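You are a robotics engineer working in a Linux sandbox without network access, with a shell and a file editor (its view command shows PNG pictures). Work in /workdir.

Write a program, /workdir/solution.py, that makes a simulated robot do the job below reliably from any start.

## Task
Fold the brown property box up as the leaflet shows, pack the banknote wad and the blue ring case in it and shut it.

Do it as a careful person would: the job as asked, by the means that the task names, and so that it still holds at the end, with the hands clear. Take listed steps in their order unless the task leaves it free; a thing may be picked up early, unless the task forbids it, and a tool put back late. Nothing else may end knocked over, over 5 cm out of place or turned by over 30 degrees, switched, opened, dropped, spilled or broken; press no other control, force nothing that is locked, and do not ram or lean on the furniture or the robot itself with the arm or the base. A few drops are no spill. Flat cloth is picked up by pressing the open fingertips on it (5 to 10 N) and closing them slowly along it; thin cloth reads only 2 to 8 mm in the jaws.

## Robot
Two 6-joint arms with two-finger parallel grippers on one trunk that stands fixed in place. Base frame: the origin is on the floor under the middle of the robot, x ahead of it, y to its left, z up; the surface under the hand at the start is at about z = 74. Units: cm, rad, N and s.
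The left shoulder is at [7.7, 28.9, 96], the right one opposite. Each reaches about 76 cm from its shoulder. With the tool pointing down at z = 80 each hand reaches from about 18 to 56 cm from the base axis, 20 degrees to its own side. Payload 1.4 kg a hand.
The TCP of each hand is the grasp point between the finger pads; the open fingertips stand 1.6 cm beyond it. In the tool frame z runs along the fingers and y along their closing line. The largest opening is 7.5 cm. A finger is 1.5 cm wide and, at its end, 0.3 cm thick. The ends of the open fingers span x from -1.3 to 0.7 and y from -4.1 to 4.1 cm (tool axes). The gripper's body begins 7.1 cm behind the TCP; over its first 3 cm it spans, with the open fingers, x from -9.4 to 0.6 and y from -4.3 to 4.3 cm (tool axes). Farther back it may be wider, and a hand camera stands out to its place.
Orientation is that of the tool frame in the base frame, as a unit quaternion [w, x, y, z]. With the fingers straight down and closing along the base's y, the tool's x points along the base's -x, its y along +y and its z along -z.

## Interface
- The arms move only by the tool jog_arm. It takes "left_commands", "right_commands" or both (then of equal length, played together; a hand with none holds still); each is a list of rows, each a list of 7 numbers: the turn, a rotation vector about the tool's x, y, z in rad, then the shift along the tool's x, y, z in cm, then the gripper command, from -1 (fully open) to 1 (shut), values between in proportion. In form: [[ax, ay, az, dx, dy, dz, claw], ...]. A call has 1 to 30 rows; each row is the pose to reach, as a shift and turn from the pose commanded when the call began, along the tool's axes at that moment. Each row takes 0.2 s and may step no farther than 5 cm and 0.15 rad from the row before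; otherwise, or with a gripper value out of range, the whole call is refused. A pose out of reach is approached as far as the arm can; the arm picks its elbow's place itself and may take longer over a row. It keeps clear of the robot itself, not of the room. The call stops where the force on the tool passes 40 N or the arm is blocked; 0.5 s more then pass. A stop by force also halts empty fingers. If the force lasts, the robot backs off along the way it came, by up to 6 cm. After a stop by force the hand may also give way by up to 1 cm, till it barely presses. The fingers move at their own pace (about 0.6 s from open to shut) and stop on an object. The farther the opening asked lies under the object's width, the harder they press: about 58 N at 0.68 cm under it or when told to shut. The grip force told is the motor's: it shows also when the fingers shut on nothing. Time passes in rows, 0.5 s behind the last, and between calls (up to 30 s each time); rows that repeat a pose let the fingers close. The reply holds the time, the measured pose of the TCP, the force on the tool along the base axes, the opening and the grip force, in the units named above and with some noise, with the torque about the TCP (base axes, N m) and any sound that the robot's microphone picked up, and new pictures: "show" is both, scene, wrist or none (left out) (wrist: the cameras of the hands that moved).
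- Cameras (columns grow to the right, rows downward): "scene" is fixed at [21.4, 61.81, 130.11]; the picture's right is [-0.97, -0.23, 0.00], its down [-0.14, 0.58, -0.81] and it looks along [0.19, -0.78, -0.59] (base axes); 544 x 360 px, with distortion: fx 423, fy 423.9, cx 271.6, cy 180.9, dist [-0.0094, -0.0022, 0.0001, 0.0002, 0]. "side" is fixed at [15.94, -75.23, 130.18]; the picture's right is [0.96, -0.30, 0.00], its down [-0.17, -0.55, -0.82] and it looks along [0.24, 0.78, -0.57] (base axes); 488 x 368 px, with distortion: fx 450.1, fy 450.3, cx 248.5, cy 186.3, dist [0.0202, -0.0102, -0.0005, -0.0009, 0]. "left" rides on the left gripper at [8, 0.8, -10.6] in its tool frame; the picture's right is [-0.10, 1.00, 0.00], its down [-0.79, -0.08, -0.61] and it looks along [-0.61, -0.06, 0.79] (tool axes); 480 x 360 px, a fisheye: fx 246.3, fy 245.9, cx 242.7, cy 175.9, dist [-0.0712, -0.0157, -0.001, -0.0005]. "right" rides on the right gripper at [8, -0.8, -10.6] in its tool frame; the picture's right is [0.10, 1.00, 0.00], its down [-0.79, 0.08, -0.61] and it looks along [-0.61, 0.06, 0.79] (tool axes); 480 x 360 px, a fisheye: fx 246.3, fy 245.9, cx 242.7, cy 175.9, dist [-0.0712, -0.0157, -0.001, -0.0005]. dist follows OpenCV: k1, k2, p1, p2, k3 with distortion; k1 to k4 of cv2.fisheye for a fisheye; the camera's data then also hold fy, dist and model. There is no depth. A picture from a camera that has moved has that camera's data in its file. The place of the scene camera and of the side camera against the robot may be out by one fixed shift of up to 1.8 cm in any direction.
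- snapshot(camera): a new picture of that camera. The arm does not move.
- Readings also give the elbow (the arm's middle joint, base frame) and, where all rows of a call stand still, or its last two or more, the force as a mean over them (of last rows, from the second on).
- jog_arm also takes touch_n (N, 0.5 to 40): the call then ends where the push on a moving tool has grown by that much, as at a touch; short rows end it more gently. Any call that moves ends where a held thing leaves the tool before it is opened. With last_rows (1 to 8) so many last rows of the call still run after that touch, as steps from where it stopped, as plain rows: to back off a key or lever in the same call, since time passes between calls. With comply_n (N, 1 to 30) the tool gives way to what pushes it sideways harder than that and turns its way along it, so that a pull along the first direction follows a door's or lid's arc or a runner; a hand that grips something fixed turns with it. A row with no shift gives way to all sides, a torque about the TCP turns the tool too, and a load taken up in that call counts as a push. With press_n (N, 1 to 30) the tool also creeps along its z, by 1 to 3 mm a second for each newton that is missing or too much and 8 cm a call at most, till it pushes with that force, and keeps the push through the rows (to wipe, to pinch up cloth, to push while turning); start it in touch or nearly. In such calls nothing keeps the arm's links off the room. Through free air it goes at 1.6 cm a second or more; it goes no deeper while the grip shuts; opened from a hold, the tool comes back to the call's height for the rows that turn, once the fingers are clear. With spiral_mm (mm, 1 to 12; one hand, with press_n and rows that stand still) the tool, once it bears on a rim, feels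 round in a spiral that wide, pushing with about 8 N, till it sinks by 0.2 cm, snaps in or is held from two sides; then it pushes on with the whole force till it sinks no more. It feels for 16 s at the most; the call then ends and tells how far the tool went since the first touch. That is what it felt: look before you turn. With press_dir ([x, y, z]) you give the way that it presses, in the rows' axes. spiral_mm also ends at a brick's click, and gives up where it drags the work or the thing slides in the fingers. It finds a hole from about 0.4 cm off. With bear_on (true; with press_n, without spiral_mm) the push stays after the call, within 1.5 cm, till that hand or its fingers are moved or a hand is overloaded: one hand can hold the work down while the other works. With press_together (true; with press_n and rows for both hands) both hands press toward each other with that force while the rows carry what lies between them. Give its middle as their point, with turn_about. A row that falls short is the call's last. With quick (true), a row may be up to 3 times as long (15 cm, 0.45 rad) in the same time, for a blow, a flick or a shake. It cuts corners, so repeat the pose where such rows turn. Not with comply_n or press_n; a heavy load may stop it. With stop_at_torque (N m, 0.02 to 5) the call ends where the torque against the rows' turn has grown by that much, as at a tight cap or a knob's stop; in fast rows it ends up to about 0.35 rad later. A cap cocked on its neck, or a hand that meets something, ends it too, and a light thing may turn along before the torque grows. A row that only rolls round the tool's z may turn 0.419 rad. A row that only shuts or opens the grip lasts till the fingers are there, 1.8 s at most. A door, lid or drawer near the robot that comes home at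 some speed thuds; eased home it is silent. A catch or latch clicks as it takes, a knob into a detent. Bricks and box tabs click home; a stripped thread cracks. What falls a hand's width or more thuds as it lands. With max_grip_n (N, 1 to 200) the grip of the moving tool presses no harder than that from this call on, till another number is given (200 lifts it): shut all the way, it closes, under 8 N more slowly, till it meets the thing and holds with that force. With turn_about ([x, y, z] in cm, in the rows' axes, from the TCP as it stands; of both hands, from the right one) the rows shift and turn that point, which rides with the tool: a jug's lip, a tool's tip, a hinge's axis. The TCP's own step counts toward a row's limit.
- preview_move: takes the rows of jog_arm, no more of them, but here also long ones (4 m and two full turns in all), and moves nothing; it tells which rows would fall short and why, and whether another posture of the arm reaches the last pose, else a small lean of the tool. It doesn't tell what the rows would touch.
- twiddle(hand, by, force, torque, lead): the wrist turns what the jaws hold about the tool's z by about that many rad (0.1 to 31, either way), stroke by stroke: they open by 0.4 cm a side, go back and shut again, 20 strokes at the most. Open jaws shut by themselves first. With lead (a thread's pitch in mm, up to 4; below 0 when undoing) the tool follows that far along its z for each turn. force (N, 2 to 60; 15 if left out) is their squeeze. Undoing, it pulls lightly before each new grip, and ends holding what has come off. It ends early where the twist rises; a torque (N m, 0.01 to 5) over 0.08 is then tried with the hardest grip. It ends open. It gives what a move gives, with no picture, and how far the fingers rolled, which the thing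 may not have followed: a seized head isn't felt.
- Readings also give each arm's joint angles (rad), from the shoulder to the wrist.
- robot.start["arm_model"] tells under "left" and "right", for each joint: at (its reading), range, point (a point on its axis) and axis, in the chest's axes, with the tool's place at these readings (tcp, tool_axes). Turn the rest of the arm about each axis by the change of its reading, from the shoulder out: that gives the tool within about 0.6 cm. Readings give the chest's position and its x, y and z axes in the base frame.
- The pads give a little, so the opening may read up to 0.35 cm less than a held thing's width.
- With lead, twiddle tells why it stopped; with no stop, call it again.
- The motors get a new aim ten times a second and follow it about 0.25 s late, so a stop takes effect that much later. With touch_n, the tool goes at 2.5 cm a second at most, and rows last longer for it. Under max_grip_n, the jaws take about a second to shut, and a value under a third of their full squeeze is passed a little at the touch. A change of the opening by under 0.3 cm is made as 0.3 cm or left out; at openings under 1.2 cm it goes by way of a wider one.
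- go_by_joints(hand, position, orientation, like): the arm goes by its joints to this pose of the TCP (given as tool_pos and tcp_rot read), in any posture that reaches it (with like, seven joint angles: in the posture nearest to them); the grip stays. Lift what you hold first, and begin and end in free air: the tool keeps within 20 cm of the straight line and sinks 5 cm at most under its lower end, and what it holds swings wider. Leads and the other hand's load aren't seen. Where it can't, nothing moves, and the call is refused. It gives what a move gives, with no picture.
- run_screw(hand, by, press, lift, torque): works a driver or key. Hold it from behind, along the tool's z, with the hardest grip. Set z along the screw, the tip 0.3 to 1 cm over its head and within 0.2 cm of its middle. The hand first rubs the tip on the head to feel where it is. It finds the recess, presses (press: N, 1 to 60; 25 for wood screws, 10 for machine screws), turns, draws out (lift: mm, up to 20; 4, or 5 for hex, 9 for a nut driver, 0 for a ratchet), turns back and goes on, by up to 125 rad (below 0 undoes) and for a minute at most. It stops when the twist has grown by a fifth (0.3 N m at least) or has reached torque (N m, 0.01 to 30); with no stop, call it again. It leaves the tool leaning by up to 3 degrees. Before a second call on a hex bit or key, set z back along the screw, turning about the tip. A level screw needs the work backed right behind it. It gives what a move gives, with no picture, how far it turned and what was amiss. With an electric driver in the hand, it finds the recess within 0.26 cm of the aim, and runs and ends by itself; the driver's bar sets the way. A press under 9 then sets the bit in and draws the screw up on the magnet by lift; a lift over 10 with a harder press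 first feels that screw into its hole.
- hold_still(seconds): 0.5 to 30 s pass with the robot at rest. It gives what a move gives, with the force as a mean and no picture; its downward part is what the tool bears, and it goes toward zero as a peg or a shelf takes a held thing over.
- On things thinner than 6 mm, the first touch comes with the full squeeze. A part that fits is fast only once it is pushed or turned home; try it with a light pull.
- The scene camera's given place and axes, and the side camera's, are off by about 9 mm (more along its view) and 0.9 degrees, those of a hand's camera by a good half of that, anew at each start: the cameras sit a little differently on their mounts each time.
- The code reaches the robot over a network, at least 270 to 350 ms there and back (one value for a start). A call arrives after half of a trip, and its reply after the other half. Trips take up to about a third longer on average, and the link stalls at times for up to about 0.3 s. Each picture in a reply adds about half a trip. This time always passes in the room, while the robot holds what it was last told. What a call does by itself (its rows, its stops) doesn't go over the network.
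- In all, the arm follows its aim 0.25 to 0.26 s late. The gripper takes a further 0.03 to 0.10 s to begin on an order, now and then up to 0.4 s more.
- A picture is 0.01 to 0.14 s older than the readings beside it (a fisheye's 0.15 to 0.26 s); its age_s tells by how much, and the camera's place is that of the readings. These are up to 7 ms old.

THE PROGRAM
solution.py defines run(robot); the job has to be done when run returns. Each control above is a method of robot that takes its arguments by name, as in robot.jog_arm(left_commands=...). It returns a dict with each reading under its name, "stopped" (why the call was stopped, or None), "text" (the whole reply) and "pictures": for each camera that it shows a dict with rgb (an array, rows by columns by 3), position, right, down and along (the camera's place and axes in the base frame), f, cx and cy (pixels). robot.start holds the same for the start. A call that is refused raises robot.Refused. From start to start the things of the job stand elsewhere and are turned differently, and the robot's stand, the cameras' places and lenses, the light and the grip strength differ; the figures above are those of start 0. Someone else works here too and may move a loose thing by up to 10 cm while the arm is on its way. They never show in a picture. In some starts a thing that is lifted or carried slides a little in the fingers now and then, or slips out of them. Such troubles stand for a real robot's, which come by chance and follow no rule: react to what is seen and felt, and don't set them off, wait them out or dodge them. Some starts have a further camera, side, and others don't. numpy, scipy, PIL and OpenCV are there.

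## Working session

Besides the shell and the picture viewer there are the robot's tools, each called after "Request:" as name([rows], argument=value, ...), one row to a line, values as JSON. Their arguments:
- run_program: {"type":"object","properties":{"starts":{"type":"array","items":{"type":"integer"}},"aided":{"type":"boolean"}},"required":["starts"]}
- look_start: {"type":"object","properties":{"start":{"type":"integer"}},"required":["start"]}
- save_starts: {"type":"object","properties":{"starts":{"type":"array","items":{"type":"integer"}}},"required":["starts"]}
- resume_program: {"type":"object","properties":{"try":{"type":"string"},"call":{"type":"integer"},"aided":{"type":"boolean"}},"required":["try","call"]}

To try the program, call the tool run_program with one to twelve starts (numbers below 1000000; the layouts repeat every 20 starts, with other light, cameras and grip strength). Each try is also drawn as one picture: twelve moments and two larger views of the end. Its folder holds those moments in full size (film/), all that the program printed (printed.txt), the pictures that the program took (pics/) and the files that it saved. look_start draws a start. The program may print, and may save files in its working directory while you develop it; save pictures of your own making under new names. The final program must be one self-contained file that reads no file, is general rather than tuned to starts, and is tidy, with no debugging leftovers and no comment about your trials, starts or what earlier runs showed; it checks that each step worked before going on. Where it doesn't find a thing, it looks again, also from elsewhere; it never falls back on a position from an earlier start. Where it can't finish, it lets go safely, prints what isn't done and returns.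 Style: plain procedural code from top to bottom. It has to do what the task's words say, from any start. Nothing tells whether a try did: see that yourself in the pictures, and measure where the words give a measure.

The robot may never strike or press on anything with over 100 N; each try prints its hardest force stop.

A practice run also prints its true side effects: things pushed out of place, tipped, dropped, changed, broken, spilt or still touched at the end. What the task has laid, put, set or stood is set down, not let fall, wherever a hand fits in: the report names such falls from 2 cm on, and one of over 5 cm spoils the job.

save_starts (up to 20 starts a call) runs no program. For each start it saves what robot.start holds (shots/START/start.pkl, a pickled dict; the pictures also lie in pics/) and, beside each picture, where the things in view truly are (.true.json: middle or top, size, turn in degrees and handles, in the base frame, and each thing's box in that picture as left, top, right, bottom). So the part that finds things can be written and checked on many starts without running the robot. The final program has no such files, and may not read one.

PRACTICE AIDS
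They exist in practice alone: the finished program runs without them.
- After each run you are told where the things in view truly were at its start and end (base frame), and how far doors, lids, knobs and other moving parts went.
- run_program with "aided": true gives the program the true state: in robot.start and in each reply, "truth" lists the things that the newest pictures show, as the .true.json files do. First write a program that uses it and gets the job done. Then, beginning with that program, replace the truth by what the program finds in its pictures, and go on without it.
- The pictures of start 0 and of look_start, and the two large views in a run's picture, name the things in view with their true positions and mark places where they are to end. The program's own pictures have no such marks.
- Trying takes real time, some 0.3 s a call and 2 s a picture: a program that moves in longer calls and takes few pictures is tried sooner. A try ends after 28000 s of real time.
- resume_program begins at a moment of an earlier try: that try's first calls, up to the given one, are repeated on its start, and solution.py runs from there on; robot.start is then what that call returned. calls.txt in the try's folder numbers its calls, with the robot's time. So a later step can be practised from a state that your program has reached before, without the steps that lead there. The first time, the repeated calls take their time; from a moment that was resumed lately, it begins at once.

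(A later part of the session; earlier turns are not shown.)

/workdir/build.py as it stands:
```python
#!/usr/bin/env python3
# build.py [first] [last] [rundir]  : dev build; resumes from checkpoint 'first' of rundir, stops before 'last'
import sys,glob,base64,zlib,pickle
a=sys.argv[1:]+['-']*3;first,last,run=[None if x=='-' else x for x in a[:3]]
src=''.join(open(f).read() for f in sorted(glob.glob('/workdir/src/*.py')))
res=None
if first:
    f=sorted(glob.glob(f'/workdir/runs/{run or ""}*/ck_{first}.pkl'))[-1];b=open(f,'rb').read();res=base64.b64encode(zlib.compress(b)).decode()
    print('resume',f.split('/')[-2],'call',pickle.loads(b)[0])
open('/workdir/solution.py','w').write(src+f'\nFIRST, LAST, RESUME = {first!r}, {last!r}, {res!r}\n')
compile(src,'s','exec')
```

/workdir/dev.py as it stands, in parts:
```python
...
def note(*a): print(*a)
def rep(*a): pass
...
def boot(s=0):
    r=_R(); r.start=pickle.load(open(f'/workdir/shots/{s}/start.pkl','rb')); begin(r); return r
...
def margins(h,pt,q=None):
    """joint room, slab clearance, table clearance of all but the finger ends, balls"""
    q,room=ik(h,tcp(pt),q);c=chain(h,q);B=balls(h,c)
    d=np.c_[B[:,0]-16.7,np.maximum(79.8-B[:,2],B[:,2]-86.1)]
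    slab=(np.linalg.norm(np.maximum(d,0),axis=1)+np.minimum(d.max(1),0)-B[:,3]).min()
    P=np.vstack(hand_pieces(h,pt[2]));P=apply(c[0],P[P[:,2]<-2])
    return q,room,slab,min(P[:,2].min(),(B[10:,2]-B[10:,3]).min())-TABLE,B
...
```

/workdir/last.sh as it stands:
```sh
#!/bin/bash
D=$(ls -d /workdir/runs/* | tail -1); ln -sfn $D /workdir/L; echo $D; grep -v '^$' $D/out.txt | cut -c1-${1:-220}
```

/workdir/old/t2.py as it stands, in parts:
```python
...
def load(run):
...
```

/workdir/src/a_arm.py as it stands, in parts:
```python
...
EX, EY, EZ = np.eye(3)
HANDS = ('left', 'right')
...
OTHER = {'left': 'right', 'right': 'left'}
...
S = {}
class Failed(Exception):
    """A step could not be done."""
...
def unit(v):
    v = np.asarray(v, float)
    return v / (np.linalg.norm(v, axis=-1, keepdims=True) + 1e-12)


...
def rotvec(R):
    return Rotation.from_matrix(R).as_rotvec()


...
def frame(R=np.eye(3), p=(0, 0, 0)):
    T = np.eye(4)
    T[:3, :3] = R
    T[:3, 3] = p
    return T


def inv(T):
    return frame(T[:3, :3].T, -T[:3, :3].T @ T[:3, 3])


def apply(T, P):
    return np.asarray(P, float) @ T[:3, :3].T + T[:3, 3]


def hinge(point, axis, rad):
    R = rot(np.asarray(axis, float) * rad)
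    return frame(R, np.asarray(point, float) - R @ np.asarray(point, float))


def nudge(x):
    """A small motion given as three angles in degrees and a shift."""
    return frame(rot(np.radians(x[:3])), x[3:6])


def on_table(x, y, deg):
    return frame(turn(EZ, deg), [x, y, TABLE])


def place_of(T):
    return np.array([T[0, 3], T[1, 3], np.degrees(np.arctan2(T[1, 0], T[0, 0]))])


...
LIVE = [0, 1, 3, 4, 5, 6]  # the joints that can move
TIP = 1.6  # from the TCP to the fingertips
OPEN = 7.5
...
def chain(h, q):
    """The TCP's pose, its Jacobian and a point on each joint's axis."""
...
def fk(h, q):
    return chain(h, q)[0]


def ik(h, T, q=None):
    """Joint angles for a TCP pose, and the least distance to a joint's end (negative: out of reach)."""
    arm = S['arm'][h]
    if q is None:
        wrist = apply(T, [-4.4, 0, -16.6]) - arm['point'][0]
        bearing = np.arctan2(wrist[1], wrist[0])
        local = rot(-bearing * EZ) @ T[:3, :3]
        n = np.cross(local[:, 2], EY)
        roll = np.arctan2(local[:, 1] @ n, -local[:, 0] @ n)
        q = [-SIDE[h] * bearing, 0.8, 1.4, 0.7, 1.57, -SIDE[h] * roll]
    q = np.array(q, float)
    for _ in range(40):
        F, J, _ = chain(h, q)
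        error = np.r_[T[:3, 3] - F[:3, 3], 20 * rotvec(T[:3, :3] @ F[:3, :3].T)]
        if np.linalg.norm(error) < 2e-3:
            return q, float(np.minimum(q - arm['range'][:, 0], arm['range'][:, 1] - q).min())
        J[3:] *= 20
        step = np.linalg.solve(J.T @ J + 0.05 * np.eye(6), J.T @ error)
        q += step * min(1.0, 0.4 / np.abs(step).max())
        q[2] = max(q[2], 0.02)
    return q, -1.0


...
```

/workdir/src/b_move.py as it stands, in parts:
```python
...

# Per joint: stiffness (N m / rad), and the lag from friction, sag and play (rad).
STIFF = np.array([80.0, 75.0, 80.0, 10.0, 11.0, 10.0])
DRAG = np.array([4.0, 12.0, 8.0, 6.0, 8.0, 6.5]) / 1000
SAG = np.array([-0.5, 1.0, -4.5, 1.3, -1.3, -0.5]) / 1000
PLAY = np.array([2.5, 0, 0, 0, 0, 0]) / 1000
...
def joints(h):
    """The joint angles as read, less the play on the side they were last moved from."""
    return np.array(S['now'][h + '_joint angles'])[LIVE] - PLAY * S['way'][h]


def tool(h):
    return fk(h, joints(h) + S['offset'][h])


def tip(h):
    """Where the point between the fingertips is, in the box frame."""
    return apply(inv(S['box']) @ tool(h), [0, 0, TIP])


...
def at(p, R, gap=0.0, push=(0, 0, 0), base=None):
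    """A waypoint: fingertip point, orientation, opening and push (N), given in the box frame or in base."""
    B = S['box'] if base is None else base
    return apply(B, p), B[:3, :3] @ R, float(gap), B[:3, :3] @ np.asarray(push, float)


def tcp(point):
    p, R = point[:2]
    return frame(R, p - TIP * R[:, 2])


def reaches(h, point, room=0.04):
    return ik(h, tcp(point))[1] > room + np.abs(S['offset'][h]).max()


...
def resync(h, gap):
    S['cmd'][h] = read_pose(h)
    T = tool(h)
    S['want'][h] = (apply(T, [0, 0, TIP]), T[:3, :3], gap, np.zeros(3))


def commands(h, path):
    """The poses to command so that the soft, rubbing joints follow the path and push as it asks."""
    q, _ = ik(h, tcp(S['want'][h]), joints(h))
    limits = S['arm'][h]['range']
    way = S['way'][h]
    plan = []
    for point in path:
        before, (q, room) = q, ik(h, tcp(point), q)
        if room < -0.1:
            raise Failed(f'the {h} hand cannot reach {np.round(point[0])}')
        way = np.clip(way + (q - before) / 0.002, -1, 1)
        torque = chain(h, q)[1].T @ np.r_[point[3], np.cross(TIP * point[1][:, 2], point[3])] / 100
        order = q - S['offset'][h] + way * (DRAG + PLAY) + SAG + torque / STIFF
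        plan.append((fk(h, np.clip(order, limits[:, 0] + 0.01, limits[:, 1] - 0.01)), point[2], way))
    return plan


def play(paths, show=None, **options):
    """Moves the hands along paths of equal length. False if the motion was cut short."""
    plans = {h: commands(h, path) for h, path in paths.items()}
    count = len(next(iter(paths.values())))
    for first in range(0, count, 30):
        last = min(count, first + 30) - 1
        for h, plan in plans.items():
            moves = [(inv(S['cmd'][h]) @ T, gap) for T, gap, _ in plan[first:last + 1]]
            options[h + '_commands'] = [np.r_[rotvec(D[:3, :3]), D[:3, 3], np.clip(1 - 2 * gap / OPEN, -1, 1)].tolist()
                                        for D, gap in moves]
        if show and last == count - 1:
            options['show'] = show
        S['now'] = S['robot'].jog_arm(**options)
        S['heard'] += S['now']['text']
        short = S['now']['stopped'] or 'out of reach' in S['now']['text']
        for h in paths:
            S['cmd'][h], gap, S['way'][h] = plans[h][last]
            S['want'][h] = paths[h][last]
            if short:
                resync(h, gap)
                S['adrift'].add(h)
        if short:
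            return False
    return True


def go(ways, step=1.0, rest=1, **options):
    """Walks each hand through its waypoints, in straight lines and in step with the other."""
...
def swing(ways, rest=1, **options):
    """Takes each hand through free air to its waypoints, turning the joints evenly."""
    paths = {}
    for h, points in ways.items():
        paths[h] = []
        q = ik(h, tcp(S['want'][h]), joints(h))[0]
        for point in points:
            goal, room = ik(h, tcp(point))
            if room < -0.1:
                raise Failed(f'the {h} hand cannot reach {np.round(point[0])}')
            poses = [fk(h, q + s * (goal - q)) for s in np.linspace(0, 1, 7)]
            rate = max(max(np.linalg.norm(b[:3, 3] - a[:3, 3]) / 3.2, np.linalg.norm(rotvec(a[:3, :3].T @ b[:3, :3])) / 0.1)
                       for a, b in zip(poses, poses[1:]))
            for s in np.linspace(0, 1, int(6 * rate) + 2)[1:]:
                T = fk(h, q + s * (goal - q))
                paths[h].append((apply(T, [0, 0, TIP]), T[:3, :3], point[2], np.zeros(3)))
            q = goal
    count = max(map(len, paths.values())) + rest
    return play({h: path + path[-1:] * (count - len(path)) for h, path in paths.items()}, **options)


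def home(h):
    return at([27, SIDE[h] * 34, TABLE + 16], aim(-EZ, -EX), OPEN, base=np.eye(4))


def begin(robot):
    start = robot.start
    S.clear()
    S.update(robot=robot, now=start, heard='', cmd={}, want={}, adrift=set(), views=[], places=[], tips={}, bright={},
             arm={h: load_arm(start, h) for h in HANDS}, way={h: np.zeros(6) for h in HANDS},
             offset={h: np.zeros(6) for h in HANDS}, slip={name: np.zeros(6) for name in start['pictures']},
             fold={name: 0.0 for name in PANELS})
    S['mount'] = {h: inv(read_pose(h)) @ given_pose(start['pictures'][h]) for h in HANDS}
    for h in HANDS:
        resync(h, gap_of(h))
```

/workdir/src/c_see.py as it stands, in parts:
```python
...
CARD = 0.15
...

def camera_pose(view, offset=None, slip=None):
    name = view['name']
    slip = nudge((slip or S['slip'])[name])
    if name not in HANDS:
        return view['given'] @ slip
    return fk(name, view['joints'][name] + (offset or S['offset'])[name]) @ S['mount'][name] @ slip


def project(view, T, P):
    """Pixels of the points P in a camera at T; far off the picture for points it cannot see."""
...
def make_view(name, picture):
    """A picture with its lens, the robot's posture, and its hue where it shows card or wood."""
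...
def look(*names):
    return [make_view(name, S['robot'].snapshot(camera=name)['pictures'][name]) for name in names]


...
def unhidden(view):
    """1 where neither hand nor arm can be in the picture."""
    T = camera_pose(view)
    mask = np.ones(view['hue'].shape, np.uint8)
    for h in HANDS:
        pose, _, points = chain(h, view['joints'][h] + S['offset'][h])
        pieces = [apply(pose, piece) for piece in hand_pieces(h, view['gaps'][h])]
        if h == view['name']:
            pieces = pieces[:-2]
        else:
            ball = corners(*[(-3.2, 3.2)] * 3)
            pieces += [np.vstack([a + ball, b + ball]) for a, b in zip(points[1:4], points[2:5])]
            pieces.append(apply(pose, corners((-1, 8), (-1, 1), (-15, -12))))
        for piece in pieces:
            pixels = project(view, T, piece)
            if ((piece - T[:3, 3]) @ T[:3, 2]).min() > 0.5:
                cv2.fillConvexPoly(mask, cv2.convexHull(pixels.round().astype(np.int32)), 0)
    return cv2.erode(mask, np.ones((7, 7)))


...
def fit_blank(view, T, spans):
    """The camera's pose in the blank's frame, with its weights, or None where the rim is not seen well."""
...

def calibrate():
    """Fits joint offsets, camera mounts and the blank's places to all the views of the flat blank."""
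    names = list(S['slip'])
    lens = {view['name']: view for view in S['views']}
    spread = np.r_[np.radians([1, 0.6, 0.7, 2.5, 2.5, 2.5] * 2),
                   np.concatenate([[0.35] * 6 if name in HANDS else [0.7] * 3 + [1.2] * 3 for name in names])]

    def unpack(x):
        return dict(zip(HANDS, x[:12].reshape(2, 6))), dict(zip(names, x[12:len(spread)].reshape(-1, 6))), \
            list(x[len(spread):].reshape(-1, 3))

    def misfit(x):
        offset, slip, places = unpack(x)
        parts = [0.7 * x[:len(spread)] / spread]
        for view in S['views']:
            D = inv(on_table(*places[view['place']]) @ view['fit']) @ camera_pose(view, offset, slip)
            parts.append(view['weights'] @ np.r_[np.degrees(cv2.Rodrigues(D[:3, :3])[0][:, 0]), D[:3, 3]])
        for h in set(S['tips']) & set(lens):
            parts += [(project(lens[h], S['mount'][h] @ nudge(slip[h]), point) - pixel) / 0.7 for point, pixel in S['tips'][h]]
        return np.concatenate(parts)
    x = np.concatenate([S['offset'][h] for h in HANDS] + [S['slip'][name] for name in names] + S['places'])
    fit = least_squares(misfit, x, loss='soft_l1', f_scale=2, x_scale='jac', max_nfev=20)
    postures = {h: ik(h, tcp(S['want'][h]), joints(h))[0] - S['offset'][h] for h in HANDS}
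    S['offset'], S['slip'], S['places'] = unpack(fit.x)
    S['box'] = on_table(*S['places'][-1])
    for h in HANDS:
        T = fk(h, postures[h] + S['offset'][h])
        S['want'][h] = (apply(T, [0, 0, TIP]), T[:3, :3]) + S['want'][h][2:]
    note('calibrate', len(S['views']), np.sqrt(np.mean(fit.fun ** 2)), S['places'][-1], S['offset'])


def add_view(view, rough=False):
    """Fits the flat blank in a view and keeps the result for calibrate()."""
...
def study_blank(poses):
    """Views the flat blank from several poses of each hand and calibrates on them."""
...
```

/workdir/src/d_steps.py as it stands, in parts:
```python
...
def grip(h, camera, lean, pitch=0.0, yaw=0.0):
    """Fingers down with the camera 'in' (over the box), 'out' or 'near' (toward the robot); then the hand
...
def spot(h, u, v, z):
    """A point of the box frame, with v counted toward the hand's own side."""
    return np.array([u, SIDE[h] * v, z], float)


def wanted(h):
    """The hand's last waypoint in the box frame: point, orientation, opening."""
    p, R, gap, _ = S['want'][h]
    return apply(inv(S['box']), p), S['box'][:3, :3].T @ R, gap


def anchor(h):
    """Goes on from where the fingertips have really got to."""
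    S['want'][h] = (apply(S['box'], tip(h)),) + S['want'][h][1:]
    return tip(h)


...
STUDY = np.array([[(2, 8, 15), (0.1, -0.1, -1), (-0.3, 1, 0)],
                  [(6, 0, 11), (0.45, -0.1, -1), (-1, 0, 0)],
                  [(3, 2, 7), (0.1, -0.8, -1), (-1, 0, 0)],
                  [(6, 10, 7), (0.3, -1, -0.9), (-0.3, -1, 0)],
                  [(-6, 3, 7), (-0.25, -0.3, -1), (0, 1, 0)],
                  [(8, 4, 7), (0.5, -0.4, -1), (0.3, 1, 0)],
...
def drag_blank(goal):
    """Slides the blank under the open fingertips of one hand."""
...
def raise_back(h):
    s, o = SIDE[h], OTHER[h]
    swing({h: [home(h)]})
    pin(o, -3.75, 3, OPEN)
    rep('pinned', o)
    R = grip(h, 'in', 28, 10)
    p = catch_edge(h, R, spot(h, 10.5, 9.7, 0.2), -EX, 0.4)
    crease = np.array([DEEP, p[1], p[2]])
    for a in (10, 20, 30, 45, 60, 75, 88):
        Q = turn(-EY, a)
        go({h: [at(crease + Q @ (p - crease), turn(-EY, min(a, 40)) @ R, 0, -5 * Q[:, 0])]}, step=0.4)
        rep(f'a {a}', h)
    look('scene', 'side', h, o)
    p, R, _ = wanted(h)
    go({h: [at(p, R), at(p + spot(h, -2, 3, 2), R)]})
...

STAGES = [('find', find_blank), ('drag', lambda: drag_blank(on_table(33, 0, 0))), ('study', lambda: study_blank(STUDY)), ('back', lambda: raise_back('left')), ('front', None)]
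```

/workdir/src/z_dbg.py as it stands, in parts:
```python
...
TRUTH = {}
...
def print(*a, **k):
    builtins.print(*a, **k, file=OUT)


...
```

```bash
cd /workdir && ./last.sh 260
```

```text
/workdir/runs/014_start13
[0] == before find
[5] blank 0.51 [ 31.5  -4.  -15. ]
[5] calibrate 6 0.53 [ 30.46  -1.67 -13.15] {'left': array([-0.02,  0.01,  0.  ,  0.06,  0.  , -0.01]), 'right': array([ 0.04, -0.01,  0.01, -0.01,  0.04, -0.02])}
[5] after find t=3 box [31.1, -2.1, 74.1] y-15 t0 
[5] == before drag
[7] pressed t=13 box [31.1, -2.1, 74.1] y-15 t0  | r tip [ 1.53 -2.58  0.67] err [-0.47 -0.58  0.27] gap 7.49
[8] after drag t=16 box [34.5, 0.4, 74.1] y-16 t0 
[8] == before study
[11] study left [ 2.  8. 15.] True
[13] study left [ 6.  0. 11.] True
[15] study left [3. 2. 7.] True
[17] study left [ 6. 10.  7.] True
[19] study left [-6.  3.  7.] True
[21] study left [8. 4. 7.] True
[23] study left [ 0. 15.  7.] False
[26] study right [ 2.  8. 15.] True
[28] study right [ 6.  0. 11.] True
[30] study right [3. 2. 7.] True
[32] study right [ 6. 10.  7.] True
[34] study right [-6.  3.  7.] True
[36] study right [8. 4. 7.] True
[38] study right [ 0. 15.  7.] True
[38] calibrate 19 1.11 [ 33.97   1.08 -13.64] {'left': array([-0.04,  0.02, -0.  ,  0.06, -0.  , -0.02]), 'right': array([ 0.04,  0.  ,  0.  , -0.03,  0.04, -0.02])}
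[38] after study t=90 box [34.5, 0.4, 74.1] y-16 t0 
[38] == before back
[41] pinned t=103 box [34.5, 0.4, 74.1] y-16 t0  | r tip [-4.24 -4.31 -0.19] err [-0.49 -1.31 -0.69] gap 7.49
[43] table t=109 box [34.5, 0.4, 74.1] y-16 t0  | l tip [ 9.93  9.68 -0.08] err [-0.57 -0.02 -0.48] gap 0.0
[47] caught t=114 box [34.5, 0.4, 74.1] y-16 t0  | l tip [8.29 9.35 0.15] err [-0.99 -0.14 -0.07] gap 0.0
[48] a 10 t=116 box [34.5, 0.4, 74.1] y-16 t0  | l tip [6.51 9.08 0.3 ] err [-1.72 -0.27 -0.45] gap 0.0
[49] a 20 t=118 box [34.5, 0.4, 74.1] y-16 t0  | l tip [6.05 8.99 0.37] err [-2.03 -0.37 -0.95] gap 0.0
[50] a 30 t=120 box [34.5, 0.4, 74.1] y-16 t0  | l tip [5.4  8.93 0.28] err [-2.43 -0.43 -1.58] gap 0.0
[51] a 45 t=122 box [34.5, 0.4, 74.1] y-16 t0  | l tip [4.51 8.94 0.26] err [-2.77 -0.42 -2.31] gap 0.0
[52] a 60 t=123 box [34.5, 0.4, 74.1] y-16 t0  | l tip [3.86 9.12 0.43] err [-2.72 -0.23 -2.68] gap 0.0
[53] a 75 t=125 box [34.5, 0.4, 74.1] y-16 t0  | l tip [3.03 9.43 0.54] err [-2.71  0.08 -2.92] gap 0.0
[54] a 88 t=126 box [34.5, 0.4, 74.1] y-16 t0  | l tip [2.71 9.6  0.81] err [-2.27  0.25 -2.76] gap 0.0
[59] free t=131 box [34.5, 0.4, 74.1] y-16 t0 
on_table(33, 0, 0))), ('study', lambda: study_blank(STUDY)), ('back', lambda: raise_back('left')), ('front', None)]
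                                                                                                                                              ~~~~~~~~~~^^^^^^^^
  File "solution.py", line 729, in raise_back
    go({h: [at(spot(h, 12, 15, 2), R), at(spot(h, 12, 6.5, 2), R)]}, step=2)
    ~~^^^^^^^^^^^^^^^^^^^^^^^^^^^^^^^^^^^^^^^^^^^^^^^^^^^^^^^^^^^^^^^^^^^^^^
  File "solution.py", line 271, in go
    return play({h: paths[h] + [here[h]] * rest for h in ways}, **options)
  File "solution.py", line 232, in play
    plans = {h: commands(h, path) for h, path in paths.items()}
                ~~~~~~~~^^^^^^^^^
  File "solution.py", line 222, in commands
    raise Failed(f'the {h} hand cannot reach {np.round(point[0])}')
<run_path>.Failed: the left hand cannot reach [49. 13. 76.]
[63] cpu 7.61
```

```bash
cd /workdir && cat >> dev.py <<'E'
def load_run(run):
    """the pictures of a dev run as (view, state, truth, file)"""
    L=pickle.load(open(run+'/log.pkl','rb'));fs=sorted(f for f in _g.glob(run+'/pics/*.png') if '/000_' not in f);out=[]
    es=[(e,n) for e in L for n in sorted(e['pics'])]
    for (e,n),f in zip(es,fs[len(fs)-len(es):]):
        assert f.endswith(n+'.png'),(f,n)
        st=pickle.loads(e['S']);S.update(st);c=json.load(open(f[:-3]+'json'));c['rgb']=cv2.imread(f)[...,::-1]
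        out.append((make_view(n,c),st,{t['name']:t for t in e.get('truth') or []},f))
    return out
def true_place(T):
    b=T['brown property box'];c=np.array(b['centre'][:2]);a=b['yaw']+90
    l,r=T.get('brown property box left outer wall'),T.get('brown property box right outer wall')
    if l and r: d=np.array(l['pivot'])-r['pivot'];a=np.clip(np.degrees(np.arctan2(-d[0],d[1])),a-.5,a+.5)
    return np.r_[c,a]
E
cat > t.py <<'E'
from dev import *
boot(13)
res=pickle.load(open('v/fit2.pkl','rb'))
import copy
for s in (13,6):
    D,B=res[s]
    print([ (lambda T:tuple(T['brown property box']['centre'][:2]))({t['name']:t for t in d['l']['truth']}) for d in D[::6]])
    B=on_table(*true_place({t['name']:t for t in D[0]['l']['truth']}))
    for h in HANDS:
        DD=[d for d in D if d['h']==h];A0=copy.deepcopy(S['arm'][h])
        M=inv(fk(h,DD[0]['q']))@DD[0]['T'];tipc=apply(inv(M),[0,0,TIP])
        for d in DD: d['s']=np.sign(d['q']-d['qp'])*[-.15,0,0,0,0,0]
        for name,w in (('off',(0,0,0)),('base xyz',(1,0,0)),('base tilt',(0,1,0)),('links',(0,0,1)),('all',(1,1,1))):
            def model(x,d):
                T,J,P=chain(h,d['q']+(x[:6]+d['s'])/57.3)
                T[:3,3]+=w[2]*(x[17]*unit(P[2]-P[1])+x[18]*unit(P[3]-P[2]))
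                return inv(B)@frame(p=w[0]*x[12:15])@hinge(A0['point'][0],np.r_[x[15:17],0]*w[1],1/57.3)@T@M@nudge(x[6:12])
            def f(x):
                r=[]
                for d in DD:
                    T=model(x,d);r+=[(apply(T,tipc)-apply(d['fit'],tipc))/.1,np.degrees(rotvec(T[:3,:3].T@d['fit'][:3,:3]))/.3]
                return np.r_[np.concatenate(r),x[:6]/3,x[6:12]/.4,x[12:]/1]
            r=least_squares(f,np.zeros(19),loss='soft_l1');e=r.fun[:6*len(DD)].reshape(-1,6)
            print(s,h,name.ljust(9),round(r.cost),'tip',e[:,:3].std(0)*.1,'rot',e[:,3:].std(0)*.3,r.x[:6],r.x[12:])
E
python3 t.py
```

```text
[(31.1, -2.1), (31.1, -2.1), (31.1, -2.1), (31.1, -2.1), (31.1, -2.1), (31.1, -2.1), (31.1, -2.1)]
13 left off       110 tip [0.23 0.21 0.22] rot [0.43 0.4  0.38] [-1.55  2.96 -3.88  5.25 -0.23 -2.61] [0. 0. 0. 0. 0. 0. 0.]
13 left base xyz  30 tip [0.07 0.12 0.07] rot [0.2  0.27 0.13] [ 0.2   0.02  0.81  3.39 -0.18 -1.26] [ 2.01  0.21 -0.3   0.    0.    0.    0.  ]
13 left base tilt 108 tip [0.22 0.2  0.2 ] rot [0.41 0.44 0.38] [-1.56  1.92 -3.61  5.13  0.11 -2.64] [-0.    0.   -0.    0.17  0.91  0.    0.  ]
13 left links     79 tip [0.11 0.17 0.13] rot [0.47 0.43 0.4 ] [-1.7   1.44 -1.64  4.58 -0.17 -2.69] [-0.   -0.    0.    0.    0.    0.32  0.73]
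13 left all       28 tip [0.06 0.12 0.06] rot [0.18 0.25 0.14] [ 0.26 -0.43  0.78  3.49 -0.46 -1.12] [ 1.94  0.37 -0.35  0.44  0.08  0.15  0.08]
13 right off       54 tip [0.1  0.13 0.06] rot [0.53 0.29 0.3 ] [ 1.14 -0.44  1.44 -2.41  2.41 -1.37] [0. 0. 0. 0. 0. 0. 0.]
13 right base xyz  35 tip [0.08 0.09 0.07] rot [0.3 0.3 0.2] [ 0.2  -0.26  1.13 -2.21  2.54 -2.16] [-0.45  0.55  0.1   0.    0.    0.    0.  ]
13 right base tilt 44 tip [0.09 0.13 0.06] rot [0.42 0.28 0.22] [ 1.2  -0.13  1.34 -2.29  1.8  -1.16] [ 0.   -0.   -0.   -0.58 -0.64  0.    0.  ]
13 right links     52 tip [0.09 0.14 0.05] rot [0.53 0.29 0.3 ] [ 1.1  -0.37  1.5  -2.51  2.38 -1.41] [ 0.    0.   -0.    0.    0.    0.13 -0.07]
13 right all       22 tip [0.05 0.08 0.05] rot [0.21 0.23 0.15] [ 0.28  0.47  0.6  -1.63  1.98 -1.96] [-0.69  0.38 -0.21 -0.33 -1.    0.32  0.12]
[(31.5, -1.3), (31.5, -1.3), (31.5, -1.3), (31.5, -1.3), (31.5, -1.3), (31.5, -1.3), (31.5, -1.3)]
6 left off       51 tip [0.14 0.13 0.1 ] rot [0.32 0.31 0.21] [ 1.11 -0.47  1.77 -3.03  1.23 -2.28] [0. 0. 0. 0. 0. 0. 0.]
6 left base xyz  28 tip [0.12 0.1  0.06] rot [0.14 0.2  0.18] [ 0.03  0.59  0.   -2.27  1.14 -3.19] [-0.97 -0.34  0.02  0.    0.    0.    0.  ]
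6 left base tilt 47 tip [0.12 0.13 0.09] rot [0.32 0.34 0.19] [ 1.12 -0.39  1.77 -2.95  0.75 -2.13] [ 0.   -0.   -0.    0.35 -0.46  0.    0.  ]
6 left links     46 tip [0.13 0.13 0.07] rot [0.32 0.31 0.22] [ 1.12  0.04  1.21 -2.98  1.2  -2.28] [ 0.    0.   -0.   -0.    0.    0.04 -0.28]
6 left all       27 tip [0.11 0.09 0.06] rot [0.14 0.2  0.17] [ 0.07  0.54 -0.26 -1.7   1.01 -3.13] [-1.05 -0.24 -0.44 -0.02 -0.28  0.3  -0.05]
6 right off       37 tip [0.06 0.1  0.09] rot [0.35 0.28 0.22] [ 0.56 -0.01  0.63 -1.72  0.57 -0.94] [0. 0. 0. 0. 0. 0. 0.]
6 right base xyz  35 tip [0.06 0.1  0.1 ] rot [0.31 0.29 0.22] [ 0.38 -0.23  0.39 -1.26  0.6  -1.09] [-0.09  0.11 -0.24  0.    0.    0.    0.  ]
6 right base tilt 30 tip [0.05 0.1  0.08] rot [0.25 0.25 0.21] [ 0.58 -0.09  0.63 -1.63  0.07 -0.77] [ 0.   -0.    0.   -0.61 -0.31  0.    0.  ]
6 right links     37 tip [0.06 0.1  0.09] rot [0.34 0.28 0.22] [ 0.56 -0.16  0.78 -1.72  0.57 -0.94] [-0.    0.    0.    0.    0.    0.01  0.07]
6 right all       28 tip [0.06 0.09 0.07] rot [0.24 0.25 0.2 ] [ 0.45 -0.03  0.18 -1.    0.13 -0.9 ] [-0.18  0.   -0.37 -0.46 -0.5   0.18  0.02]
```

```bash
cd /workdir && python3 - <<'E'
def sub(f,*pairs):
    s=open(f).read()
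    for a,b in zip(pairs[::2],pairs[1::2]):
        assert a in s,(f,a)
        s=s.replace(a,b)
    open(f,'w').write(s)
import inspect
open('ed.py','w').write('''def sub(f,*pairs):
    f='/workdir/src/'+f if '/' not in f else f
    s=open(f).read()
    for a,b in zip(pairs[::2],pairs[1::2]):
        assert a in s,(f,a)
        s=s.replace(a,b)
    open(f,'w').write(s)
def func(f,text):
    """replace (or append) top-level functions"""
    import re
    f='/workdir/src/'+f if '/' not in f else f
    s=open(f).read()
    for blk in re.split(r'\\n(?=def )','\\n'+text.strip())[1:]:
        name=re.match(r'def (\\w+)',blk)[1]
        m=re.search(r'^def '+name+r'\\(.*?(?=^[^\\s)]|\\Z)',s,re.S|re.M)
        s=s[:m.start()]+blk.rstrip()+'\\n\\n\\n'+s[m.end():] if m else s.rstrip()+'\\n\\n\\n'+blk.rstrip()+'\\n\\n\\n'
    open(f,'w').write(s)
''')
from ed import *
sub('a_arm.py','''    """Joint angles for a TCP pose, and the least distance to a joint's end (negative: out of reach)."""''','''    """Joint angles for a TCP pose, and whether they reach it."""''',
"return q, float(np.minimum(q - arm['range'][:, 0], arm['range'][:, 1] - q).min())","return q, True","return q, -1.0","return q, False")
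sub('b_move.py',"def tool(h):\n    return fk(h, joints(h) + S['offset'][h])\n",'''def stand(h, error):
    """An arm's error is 6 joint offsets in degrees and a nudge of its foot; this is the nudge."""
    foot = S['arm'][h]['point'][0]
    return frame(p=foot) @ nudge(error[6:]) @ frame(p=-foot)


def true_pose(h, q, error=None):
    error = (error or S['error'])[h]
    return stand(h, error) @ fk(h, q + np.radians(error[:6]))


def tool(h):
    return true_pose(h, joints(h))
''',
'''def reaches(h, point, room=0.04):
    return ik(h, tcp(point))[1] > room + np.abs(S['offset'][h]).max()
''','''def waypoint(T, gap):
    return apply(T, [0, 0, TIP]), T[:3, :3], gap, np.zeros(3)


def posture(h, point, q=None):
    """The joint readings at a waypoint, and the least distance to a joint's end (negative: out of reach)."""
    q, reached = ik(h, inv(stand(h, S['error'][h])) @ tcp(point), q)
    q = q - np.radians(S['error'][h][:6])
    low, high = S['arm'][h]['range'].T
    return q, np.minimum(q - low, high - q).min() if reached else -1.0


def reaches(h, point, room=0.04):
    return posture(h, point)[1] > room
''',
'''    T = tool(h)
    S['want'][h] = (apply(T, [0, 0, TIP]), T[:3, :3], gap, np.zeros(3))
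''',"    S['want'][h] = waypoint(tool(h), gap)\n",
"q, _ = ik(h, tcp(S['want'][h]), joints(h))","q, _ = posture(h, S['want'][h], joints(h))",
"q, ik(h, tcp(point), q)","q, posture(h, point, q)","q - S['offset'][h] + way","q + way",
"q = ik(h, tcp(S['want'][h]), joints(h))[0]","q, _ = posture(h, S['want'][h], joints(h))","ik(h, tcp(point))","posture(h, point)",
'''                T = fk(h, q + s * (goal - q))
                paths[h].append((apply(T, [0, 0, TIP]), T[:3, :3], point[2], np.zeros(3)))
''','''                paths[h].append(waypoint(true_pose(h, q + s * (goal - q)), point[2]))
''',"offset={h: np.zeros(6) for h in HANDS}","error={h: np.zeros(12) for h in HANDS}")
sub('c_see.py',"def camera_pose(view, offset=None, slip=None):","def camera_pose(view, error=None, slip=None):",
"fk(name, view['joints'][name] + (offset or S['offset'])[name])","true_pose(name, view['joints'][name], error)",
"        pose, _, points = chain(h, view['joints'][h] + S['offset'][h])\n","        pose, points = true_pose(h, view['joints'][h]), apply(stand(h, S['error'][h]), chain(h, view['joints'][h])[2])\n")
func('c_see.py','''
def calibrate():
    """Fits the arms' errors, the cameras' mounts and the blank's places to all the views of the flat blank."""
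    names = list(S['slip'])
    lens = {view['name']: view for view in S['views']}
    spread = np.concatenate([[0.5, 0.6, 0.7, 2.5, 2.5, 2.5, 0.5, 0.5, 0.3, 1, 1, 0.5]] * 2
                            + [[0.35] * 6 if name in HANDS else [0.7] * 3 + [1.2] * 3 for name in names])

    def unpack(x):
        errors, slips, places = np.split(x, [24, len(spread)])
        return dict(zip(HANDS, errors.reshape(2, 12))), dict(zip(names, slips.reshape(-1, 6))), list(places.reshape(-1, 3))

    def misfit(x):
        error, slip, places = unpack(x)
        parts = [0.7 * x[:len(spread)] / spread]
        for view in S['views']:
            D = inv(on_table(*places[view['place']]) @ view['fit']) @ camera_pose(view, error, slip)
            parts.append(view['weights'] @ np.r_[np.degrees(cv2.Rodrigues(D[:3, :3])[0][:, 0]), D[:3, 3]])
        for h in sorted(set(S['tips']) & set(lens)):
            parts += [(project(lens[h], S['mount'][h] @ nudge(slip[h]), point) - pixel) / 0.7 for point, pixel in S['tips'][h]]
        return np.concatenate(parts)
    x = np.concatenate([S['error'][h] for h in HANDS] + [S['slip'][name] for name in names] + S['places'])
    fit = least_squares(misfit, x, loss='soft_l1', f_scale=2, max_nfev=20, ftol=1e-3)
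    postures = {h: posture(h, S['want'][h], joints(h))[0] for h in HANDS}
    S['error'], S['slip'], S['places'] = unpack(fit.x)
    S['box'] = on_table(*S['places'][-1])
    for h in HANDS:
        S['want'][h] = waypoint(true_pose(h, postures[h]), S['want'][h][2])
    note('calibrate', len(S['views']), np.sqrt(np.mean(fit.fun ** 2)), S['places'][-1], 'tips', fit.fun[-8:] * .7, '\\n', S['error']['left'], S['slip']['left'], '\\n', S['error']['right'], S['slip']['right'])
''')
sub('/workdir/dev.py',"q,room=ik(h,tcp(pt),q)","q,room=posture(h,pt,q)")
sub('d_steps.py',"-9 * EZ","-18 * EZ")
s=open('src/d_steps.py').read();open('src/d_steps.py','w').write(s[:s.index('STAGES =')])
E
cat > src/y_exp.py <<'E'
def load_test():
    for h in HANDS:
        swing({OTHER[h]: [home(OTHER[h])]})
        for p, R, gap in [(spot(h, 6, 3, 0.15), grip(h, 'near', 0), 0), (spot(h, 4, 1, 0.5), grip(h, 'out', 35), 5), (spot(h, 8, 9, 0.4), grip(h, 'in', 28, 10), 0)]:
            swing({h: [at(p + 4 * EZ, R, gap)]})
            go({h: [at(p + 0.7 * EZ, R, gap)]})
            for f in [None, (0, 0, -2), (0, 0, -5), (0, 0, -10), (0, 0, -20), (5, 0, -20), (-5, 0, -20)]:
                if f: go({h: [at(p, R, gap, f)]})
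                v = look(h)[0]
                fit = fit_blank(v, inv(S['box']) @ camera_pose(v), [16, 10, 6, 4, 3])
                if fit:
                    T = fit[0] @ inv(S['mount'][h] @ nudge(S['slip'][h])); E = inv(S['box']) @ tool(h)
                    note(h[0], f, 'enc', tip(h) - p, 'cam', apply(T, [0, 0, TIP]) - p, 'rot enc', np.degrees(rotvec(E[:3, :3] @ R.T)), 'cam', np.degrees(rotvec(T[:3, :3] @ R.T)), S['now'][h + '_force'], TRUTH['brown property box']['centre'][:2])
            go({h: [at(p + 4 * EZ, R, gap)]})


STAGES = [('find', find_blank), ('study0', lambda: study_blank(STUDY[:3])), ('drag', lambda: drag_blank(on_table(33, 0, 0))), ('study', lambda: study_blank(STUDY)), ('load', load_test), ('back', lambda: raise_back('left')), ('front', None)]
E
./build.py - back
```

```text
(no output)
```

Request:
run_program(starts=[13], aided=true)

```text
start 13: the program ran to its end; ended at 248 s after 135 calls; force stops 0; side effects: none; picture: runs/015_start13/film.png
truly, at the start (base frame, cm): brown property box middle [31.1, -2.1, 74.1], turned -105.0 degrees; banknote wad middle [44.8, 27.8, 74.9], turned 92.0 degrees; brown property box inside top [31.5, -2.2, 74.2], turned -105.0 degrees; blue ring case middle [43.9, -28.7, 75.2], turned 85.0 degrees; brown property box right back ear middle [35.4, -14.0, 74.1], turned to 0.0 degrees (shut 90.0, open 0.0); brown property box right lid wing middle [42.9, -15.1, 74.1], turned to 0.0 degrees (shut 90.0, open 0.0); brown property box right inner wall middle [26.9, -18.0, 74.1], turned to -0.0 degrees (shut 90.0, open 0.0); brown property box right wall top middle [27.6, -15.5, 74.1], turned to -0.0 degrees (shut 90.0, open 0.0); brown property box right outer wall middle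 [28.3, -12.8, 74.1], turned to -0.0 degrees (shut 90.0, open 0.0); brown property box left front ear middle [26.8, 9.8, 74.1], turned to -0.0 degrees (shut 90.0, open 0.0); brown property box left outer wall middle [33.9, 8.7, 74.1], turned to -0.0 degrees (shut 90.0, open 0.0); brown property box left wall top middle [34.6, 11.3, 74.1], turned to -0.0 degrees (shut 90.0, open 0.0); brown property box back wall middle [38.2, -3.9, 74.1], turned to -0.0 degrees (shut 90.0, open 0.0); brown property box lid middle [45.2, -5.8, 74.1], turned to -0.0 degrees (shut 90.0, open 0.0); brown property box front wall middle [24.0, -0.2, 74.1], turned to 0.0 degrees (shut 90.0, open 0.0); brown property box left inner wall middle [35.3, 13.9, 74.1], turned to -0.0 degrees (shut 90.0, open 0.0)
truly, at the end (base frame, cm): brown property box middle [29.2, 4.9, 74.1], turned -115.0 degrees; banknote wad middle [44.8, 27.8, 74.9], turned 92.0 degrees; brown property box inside top [29.6, 4.7, 74.2], turned -115.0 degrees; blue ring case middle [43.9, -28.7, 75.2], turned 85.0 degrees; brown property box back wall middle [35.9, 1.8, 74.1], turned to -0.0 degrees (shut 90.0, open 0.0); brown property box lid middle [42.5, -1.2, 74.1], turned to 0.0 degrees (shut 90.0, open 0.0); brown property box right lid wing middle [38.6, -10.0, 74.1], turned to 0.2 degrees (shut 90.0, open 0.0); brown property box right back ear middle [31.4, -7.6, 74.1], turned to 0.1 degrees (shut 90.0, open 0.0); brown property box tuck flap middle [48.7, -4.1, 74.1], turned to 0.1 degrees (shut 90.0, open 0.0); brown property box left lid wing middle [46.6, 7.4, 74.1], turned to 0.2 degrees (shut 90.0, open 0.0); brown property box left back ear middle [40.1, 11.4, 74.1], turned to 0.0 degrees (shut 90.0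, open 0.0); brown property box right outer wall middle [24.6, -5.2, 74.1], turned to -0.0 degrees (shut 90.0, open 0.0); brown property box right wall top middle [23.4, -7.7, 74.1], turned to 0.0 degrees (shut 90.0, open 0.0); brown property box left outer wall middle [33.8, 15.0, 74.1], turned to -0.0 degrees (shut 90.0, open 0.0); brown property box front wall middle [22.6, 8.0, 74.1], turned to 0.0 degrees (shut 90.0, open 0.0); brown property box right inner wall middle [22.3, -10.1, 74.1], turned to -0.0 degrees (shut 90.0, open 0.0)
truly, parts that move: brown property box right back ear turns from 90 (shut) to 0 (open) degrees: 0 at the start, 0 to 0.1 on the way, 0.1 at the end; brown property box right lid wing turns from 90 (shut) to 0 (open) degrees: 0 at the start, 0 to 0.2 on the way, 0.2 at the end; brown property box right inner wall turns from 90 (shut) to 0 (open) degrees: -0 at the start, -0 to -0 on the way, -0 at the end; brown property box right wall top turns from 90 (shut) to 0 (open) degrees: -0 at the start, -0 to -0 on the way, 0 at the end; brown property box right outer wall turns from 90 (shut) to 0 (open) degrees: -0 at the start, -0 to -0 on the way, -0 at the end; brown property box left front ear turns from 90 (shut) to 0 (open) degrees: -0 at the start, -0 to -0 on the way, 0 at the end; brown property box left outer wall turns from 90 (shut) to 0 (open) degrees: -0 at the start, -0 to -0 on the way, -0 at the end; brown property box left wall top turns from 90 (shut) to 0 (open) degrees: -0 at the start, -0 to -0 on the way, -0 at the end
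```

```bash
cd /workdir && ./last.sh 260 | grep -v 'study.*True'
```

```text
/workdir/runs/015_start13
[0] == before find
[5] blank 0.51 [ 31.5  -4.  -15. ]
[5] calibrate 6 0.4 [ 30.7   -2.57 -14.77] tips [-0.04 -0.08  0.04  0.03 -0.08 -0.22  0.05  0.26] 
 [ 0.09  0.27  0.28  3.91 -0.03 -1.29  0.02  0.14 -0.03  1.4  -0.46 -0.07] [-0.06 -0.24 -0.31  0.29 -0.09  0.62] 
 [ 0.4  -0.41  0.04 -0.7   1.73 -1.62 -0.5  -0.51  0.14 -0.77 -0.19 -0.1 ] [-0.21  0.46 -0.09  0.23 -0.11  0.04]
[5] after find t=3 box [31.1, -2.1, 74.1] y-15 t0 
[5] == before study0
[19] calibrate 12 0.56 [ 30.73  -2.66 -14.76] tips [-0.68 -0.14  0.42 -0.16 -0.51 -0.22  0.53  0.46] 
 [ 0.02  0.29 -0.18  4.03 -0.37 -1.52  0.58  0.48 -0.01  1.36 -0.37  0.05] [-0.11 -0.03 -0.32  0.24 -0.09  0.52] 
 [ 0.32  0.28  0.19 -0.87  1.65 -1.71 -0.56 -1.16  0.11 -0.75 -0.22 -0.13] [-0.48  0.5  -0.05  0.21 -0.17 -0.08]
[19] after study0 t=38 box [31.1, -2.1, 74.1] y-15 t0 
[19] == before drag
[21] pressed t=46 box [31.1, -2.1, 74.1] y-15 t0  | r tip [ 1.58 -3.27  0.13] err [-0.42 -1.27 -0.27] gap 7.49
[22] after drag t=50 box [34.6, 1.7, 74.1] y-15 t0 
[22] == before study
[31] study left [ 6. 10.  7.] False
[35] study left [8. 4. 7.] False
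[44] study right [3. 2. 7.] False
[50] study right [8. 4. 7.] False
[52] calibrate 22 0.83 [ 34.3    1.13 -14.78] tips [-1.45 -0.21  0.8  -0.69 -1.32 -0.69  0.93  0.21] 
 [-0.02  0.06 -0.11  4.46 -0.53 -1.28  0.5  -0.16  0.01  1.5  -0.47 -0.48] [ 0.04 -0.14 -0.29  0.29 -0.    0.38] 
 [ 0.22  1.14 -0.07 -1.07  1.75 -1.76 -0.16 -1.5   0.08 -0.8  -0.12 -0.23] [-0.39  0.7  -0.19  0.19 -0.1  -0.21]
[52] after study t=125 box [34.6, 1.7, 74.1] y-15 t0 
[52] == before load
[56] l None enc [-0.06  0.04  0.82] cam [-0.04  0.14  0.73] rot enc [ 0.13 -0.39  0.03] cam [-0.13 -0.61 -0.14] [-3.0, 2.0, 1.9] [34.6, 1.7]
[58] l (0, 0, -2) enc [-0.38  0.18 -0.13] cam [-0.4   0.29 -0.18] rot enc [0.51 0.57 0.03] cam [ 0.24  0.3  -0.15] [0.5, 0.3, 6.1] [34.6, 1.7]
[60] l (0, 0, -5) enc [-0.42  0.2  -0.21] cam [-0.45  0.26 -0.11] rot enc [0.56 0.67 0.03] cam [ 0.29  0.46 -0.12] [-0.5, 1.2, 7.6] [34.6, 1.7]
[62] l (0, 0, -10) enc [-0.43  0.15 -0.34] cam [-0.43  0.25 -0.12] rot enc [ 0.71  0.74 -0.08] cam [ 0.39  0.53 -0.1 ] [-2.0, 2.2, 11.7] [34.6, 1.7]
[64] l (0, 0, -20) enc [-0.51  0.18 -0.55] cam [-0.43  0.28 -0.13] rot enc [ 0.79  0.95 -0.08] cam [ 0.32  0.56 -0.15] [0.6, 0.1, 21.5] [34.6, 1.7]
[66] l (5, 0, -20) enc [-0.26  0.45 -0.53] cam [-0.43  0.26 -0.14] rot enc [0.95 0.58 0.26] cam [ 0.41  0.49 -0.09] [-4.3, 1.8, 21.9] [34.6, 1.7]
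[68] l (-5, 0, -20) enc [-0.97  0.1  -0.64] cam [-0.42  0.27 -0.16] rot enc [ 0.77  1.95 -0.24] cam [ 0.44  0.58 -0.13] [6.4, -2.3, 21.3] [34.6, 1.7]
[72] l None enc [0.12 0.02 0.8 ] cam [ 1.45 -0.6   0.87] rot enc [ 0.02 -0.11 -0.14] cam [ 0.34 -0.37  2.71] [-0.3, -1.1, 1.4] [33.3, 2.8]
[74] l (0, 0, -2) enc [-0.3   0.2  -0.11] cam [ 1.08 -0.43 -0.01] rot enc [ 0.31  0.94 -0.08] cam [0.5  0.78 2.68] [1.5, -0.8, 4.4] [33.3, 2.8]
[76] l (0, 0, -5) enc [-0.4   0.2  -0.26] cam [ 1.1  -0.42 -0.03] rot enc [ 0.21  1.04 -0.01] cam [0.33 0.6  2.83] [0.1, -0.3, 6.8] [33.3, 2.8]
[78] l (0, 0, -10) enc [-0.53  0.3  -0.41] cam [ 1.2  -0.49 -0.04] rot enc [ 0.48  1.25 -0.06] cam [0.28 0.69 2.42] [0.4, -0.2, 10.9] [33.3, 2.8]
[80] l (0, 0, -20) enc [-0.78  0.35 -0.67] cam [ 1.1  -0.38 -0.06] rot enc [ 0.64  1.64 -0.26] cam [0.3  0.41 2.25] [-0.3, -0.5, 21.1] [33.3, 2.8]
[84] l (-5, 0, -20) enc [-1.27  0.07 -0.8 ] cam [ 1.12 -0.46 -0.06] rot enc [ 0.41  2.33 -0.74] cam [0.19 0.49 2.37] [2.5, -1.7, 20.2] [33.3, 2.8]
Traceback (most recent call last):
  File "solution.py", line 861, in run
    stage()
    ~~~~~^^
  File "solution.py", line 766, in load_test
    swing({h: [at(p + 4 * EZ, R, gap)]})
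    ~~~~~^^^^^^^^^^^^^^^^^^^^^^^^^^^^^^^
  File "solution.py", line 305, in swing
    raise Failed(f'the {h} hand cannot reach {np.round(point[0])}')
<run_path>.Failed: the right hand cannot reach [ 40. -10.  78.]
[135] cpu 14.71
```

```bash
cd /workdir
python3 - <<'E'
from ed import *
sub('b_move.py','''# Per joint: stiffness (N m / rad), and the lag from friction, sag and play (rad).
STIFF = np.array([80.0, 75.0, 80.0, 10.0, 11.0, 10.0])
''','''# Per joint: how far the motor and the link behind it give (rad per N m), and the lag from friction, sag and play (rad).
GIVE = 1 / np.array([80.0, 75.0, 80.0, 10.0, 11.0, 10.0])
FLEX = 1 / np.array([800.0, 800.0, 800.0, 110.0, 110.0, 110.0])
''',
'''    """The joint angles as read, less the play on the side they were last moved from."""
    return np.array(S['now'][h + '_joint angles'])[LIVE] - PLAY * S['way'][h]
''','''    """The joint angles as read, less the play and the flexing that the motors do not see."""
    return np.array(S['now'][h + '_joint angles'])[LIVE] - PLAY * S['way'][h] - FLEX * S['torque'][h]
''',"torque / STIFF","torque * (GIVE + FLEX)","point[2], way))","point[2], way, torque))","for T, gap, _ in plan","for T, gap, _, _ in plan",
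"S['cmd'][h], gap, S['way'][h] = ","S['cmd'][h], gap, S['way'][h], S['torque'][h] = ",
"way={h: np.zeros(6) for h in HANDS},","way={h: np.zeros(6) for h in HANDS},\n             torque={h: np.zeros(6) for h in HANDS},")
func('d_steps.py','''
def lowest(R):
    """How far the shut fingertips reach under the point between them."""
    return max(-0.6 * R[2, 0], 0.5 * R[2, 0]) + 0.27 * abs(R[2, 1])


def landing(p, R, gap, force):
    """Waypoints that set the fingertips down on the point p, and only then press."""
    p = p + (lowest(R) - 0.2) * EZ
    return [at(p + EZ, R, gap), at(p + 0.4 * EZ, R, gap), at(p, R, gap), at(p, R, gap), at(p, R, gap, -force * EZ)]


def pin(h, u, v, gap, force=20, lean=35, pitch=0, above=7):
    """Holds the card down on the table with both fingertips."""
    R, p = grip(h, 'out', lean, pitch), spot(h, u, v, CARD)
    swing({h: [at(p + above * EZ, R, gap)]}, rest=0)
    go({h: landing(p, R, gap, force)}, step=2)


def rise(*hands, height=7):
    ways = {}
    for h in hands:
        p, R, gap = wanted(h)
        ways[h] = [at(p, R, gap), at(p + 0.5 * EZ, R, gap), at(p + height * EZ, R, gap)]
    go(ways, step=2, rest=0)


def drag_blank(goal):
    """Slides the blank to its goal under the fingertips of both hands."""
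    for _ in range(3):
        off = place_of(inv(goal) @ S['box'])
        if np.hypot(*off[:2]) < 1.2 and abs(off[2]) < 3:
            return
        points = {h: spot(h, 1, 11, CARD) for h in HANDS}
        turns = {h: S['box'][:3, :3].T @ grip(h, 'out', 25, yaw=40) for h in HANDS}
        swing({h: [at(points[h] + 7 * EZ, turns[h])] for h in HANDS}, rest=0)
        go({h: landing(points[h], turns[h], 0, 6) for h in HANDS}, step=2)
        rep('pressed', *HANDS)
        start, end = place_of(S['box']), place_of(goal)
        places = [on_table(*(start + s * (end - start))) for s in (0.25, 0.5, 0.75, 1)]
        ways = {}
        for h in HANDS:
            p = wanted(h)[0]
            way = apply(goal, p) - apply(S['box'], p)
            pull = 2.5 * way / max(np.linalg.norm(way), 1.0)
            ways[h] = [(apply(B, p), S['want'][h][1], 0.0, pull - 6 * EZ) for B in places]
        go(ways)
        S['places'].append(end)
        S['box'] = goal
        rep('dragged', *HANDS)
        for h in HANDS:
            anchor(h)
        rise(*HANDS)
        swing({h: [at(spot(h, 2, 12, 14), grip(h, 'out', 10, yaw=20), OPEN)] for h in HANDS}, rest=2)
        if not any([add_view(view, rough=True) for view in look(*HANDS)]):
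            raise Failed('the flat box was lost from view')
        calibrate()
    raise Failed('the flat box could not be slid into reach')


def catch_edge(h, R, outside, inward, travel, force=5.0):
    """Sets the shut fingertips on the table beside an edge of the card and pushes against that edge."""
    swing({h: [at(outside + 4 * EZ, R)]}, rest=0)
    go({h: landing(outside, R, 0, 3)})
    rep('table', h)
    p = anchor(h)
    go({h: [at(p, R, 0, -0.5 * EZ), at(p + travel * inward, R, 0, inward - 0.5 * EZ)]}, step=0.3)
    for push in (3, force, force):
        rep('slid', h)
        go({h: [at(anchor(h), R, 0, push * inward - EZ)]})
    rep('caught', h)
    return anchor(h)
''')
sub('d_steps.py',"spot(h, 10.5, 9.7, 0.2)","spot(h, 10.5, 9.7, 0)")
E
./build.py drag front
```

```text
resume 015_start13 call 19
```

```bash
cd /workdir && sed -i "s/('load', load_test), //" src/y_exp.py && ./build.py - front
```

```text
(no output)
```

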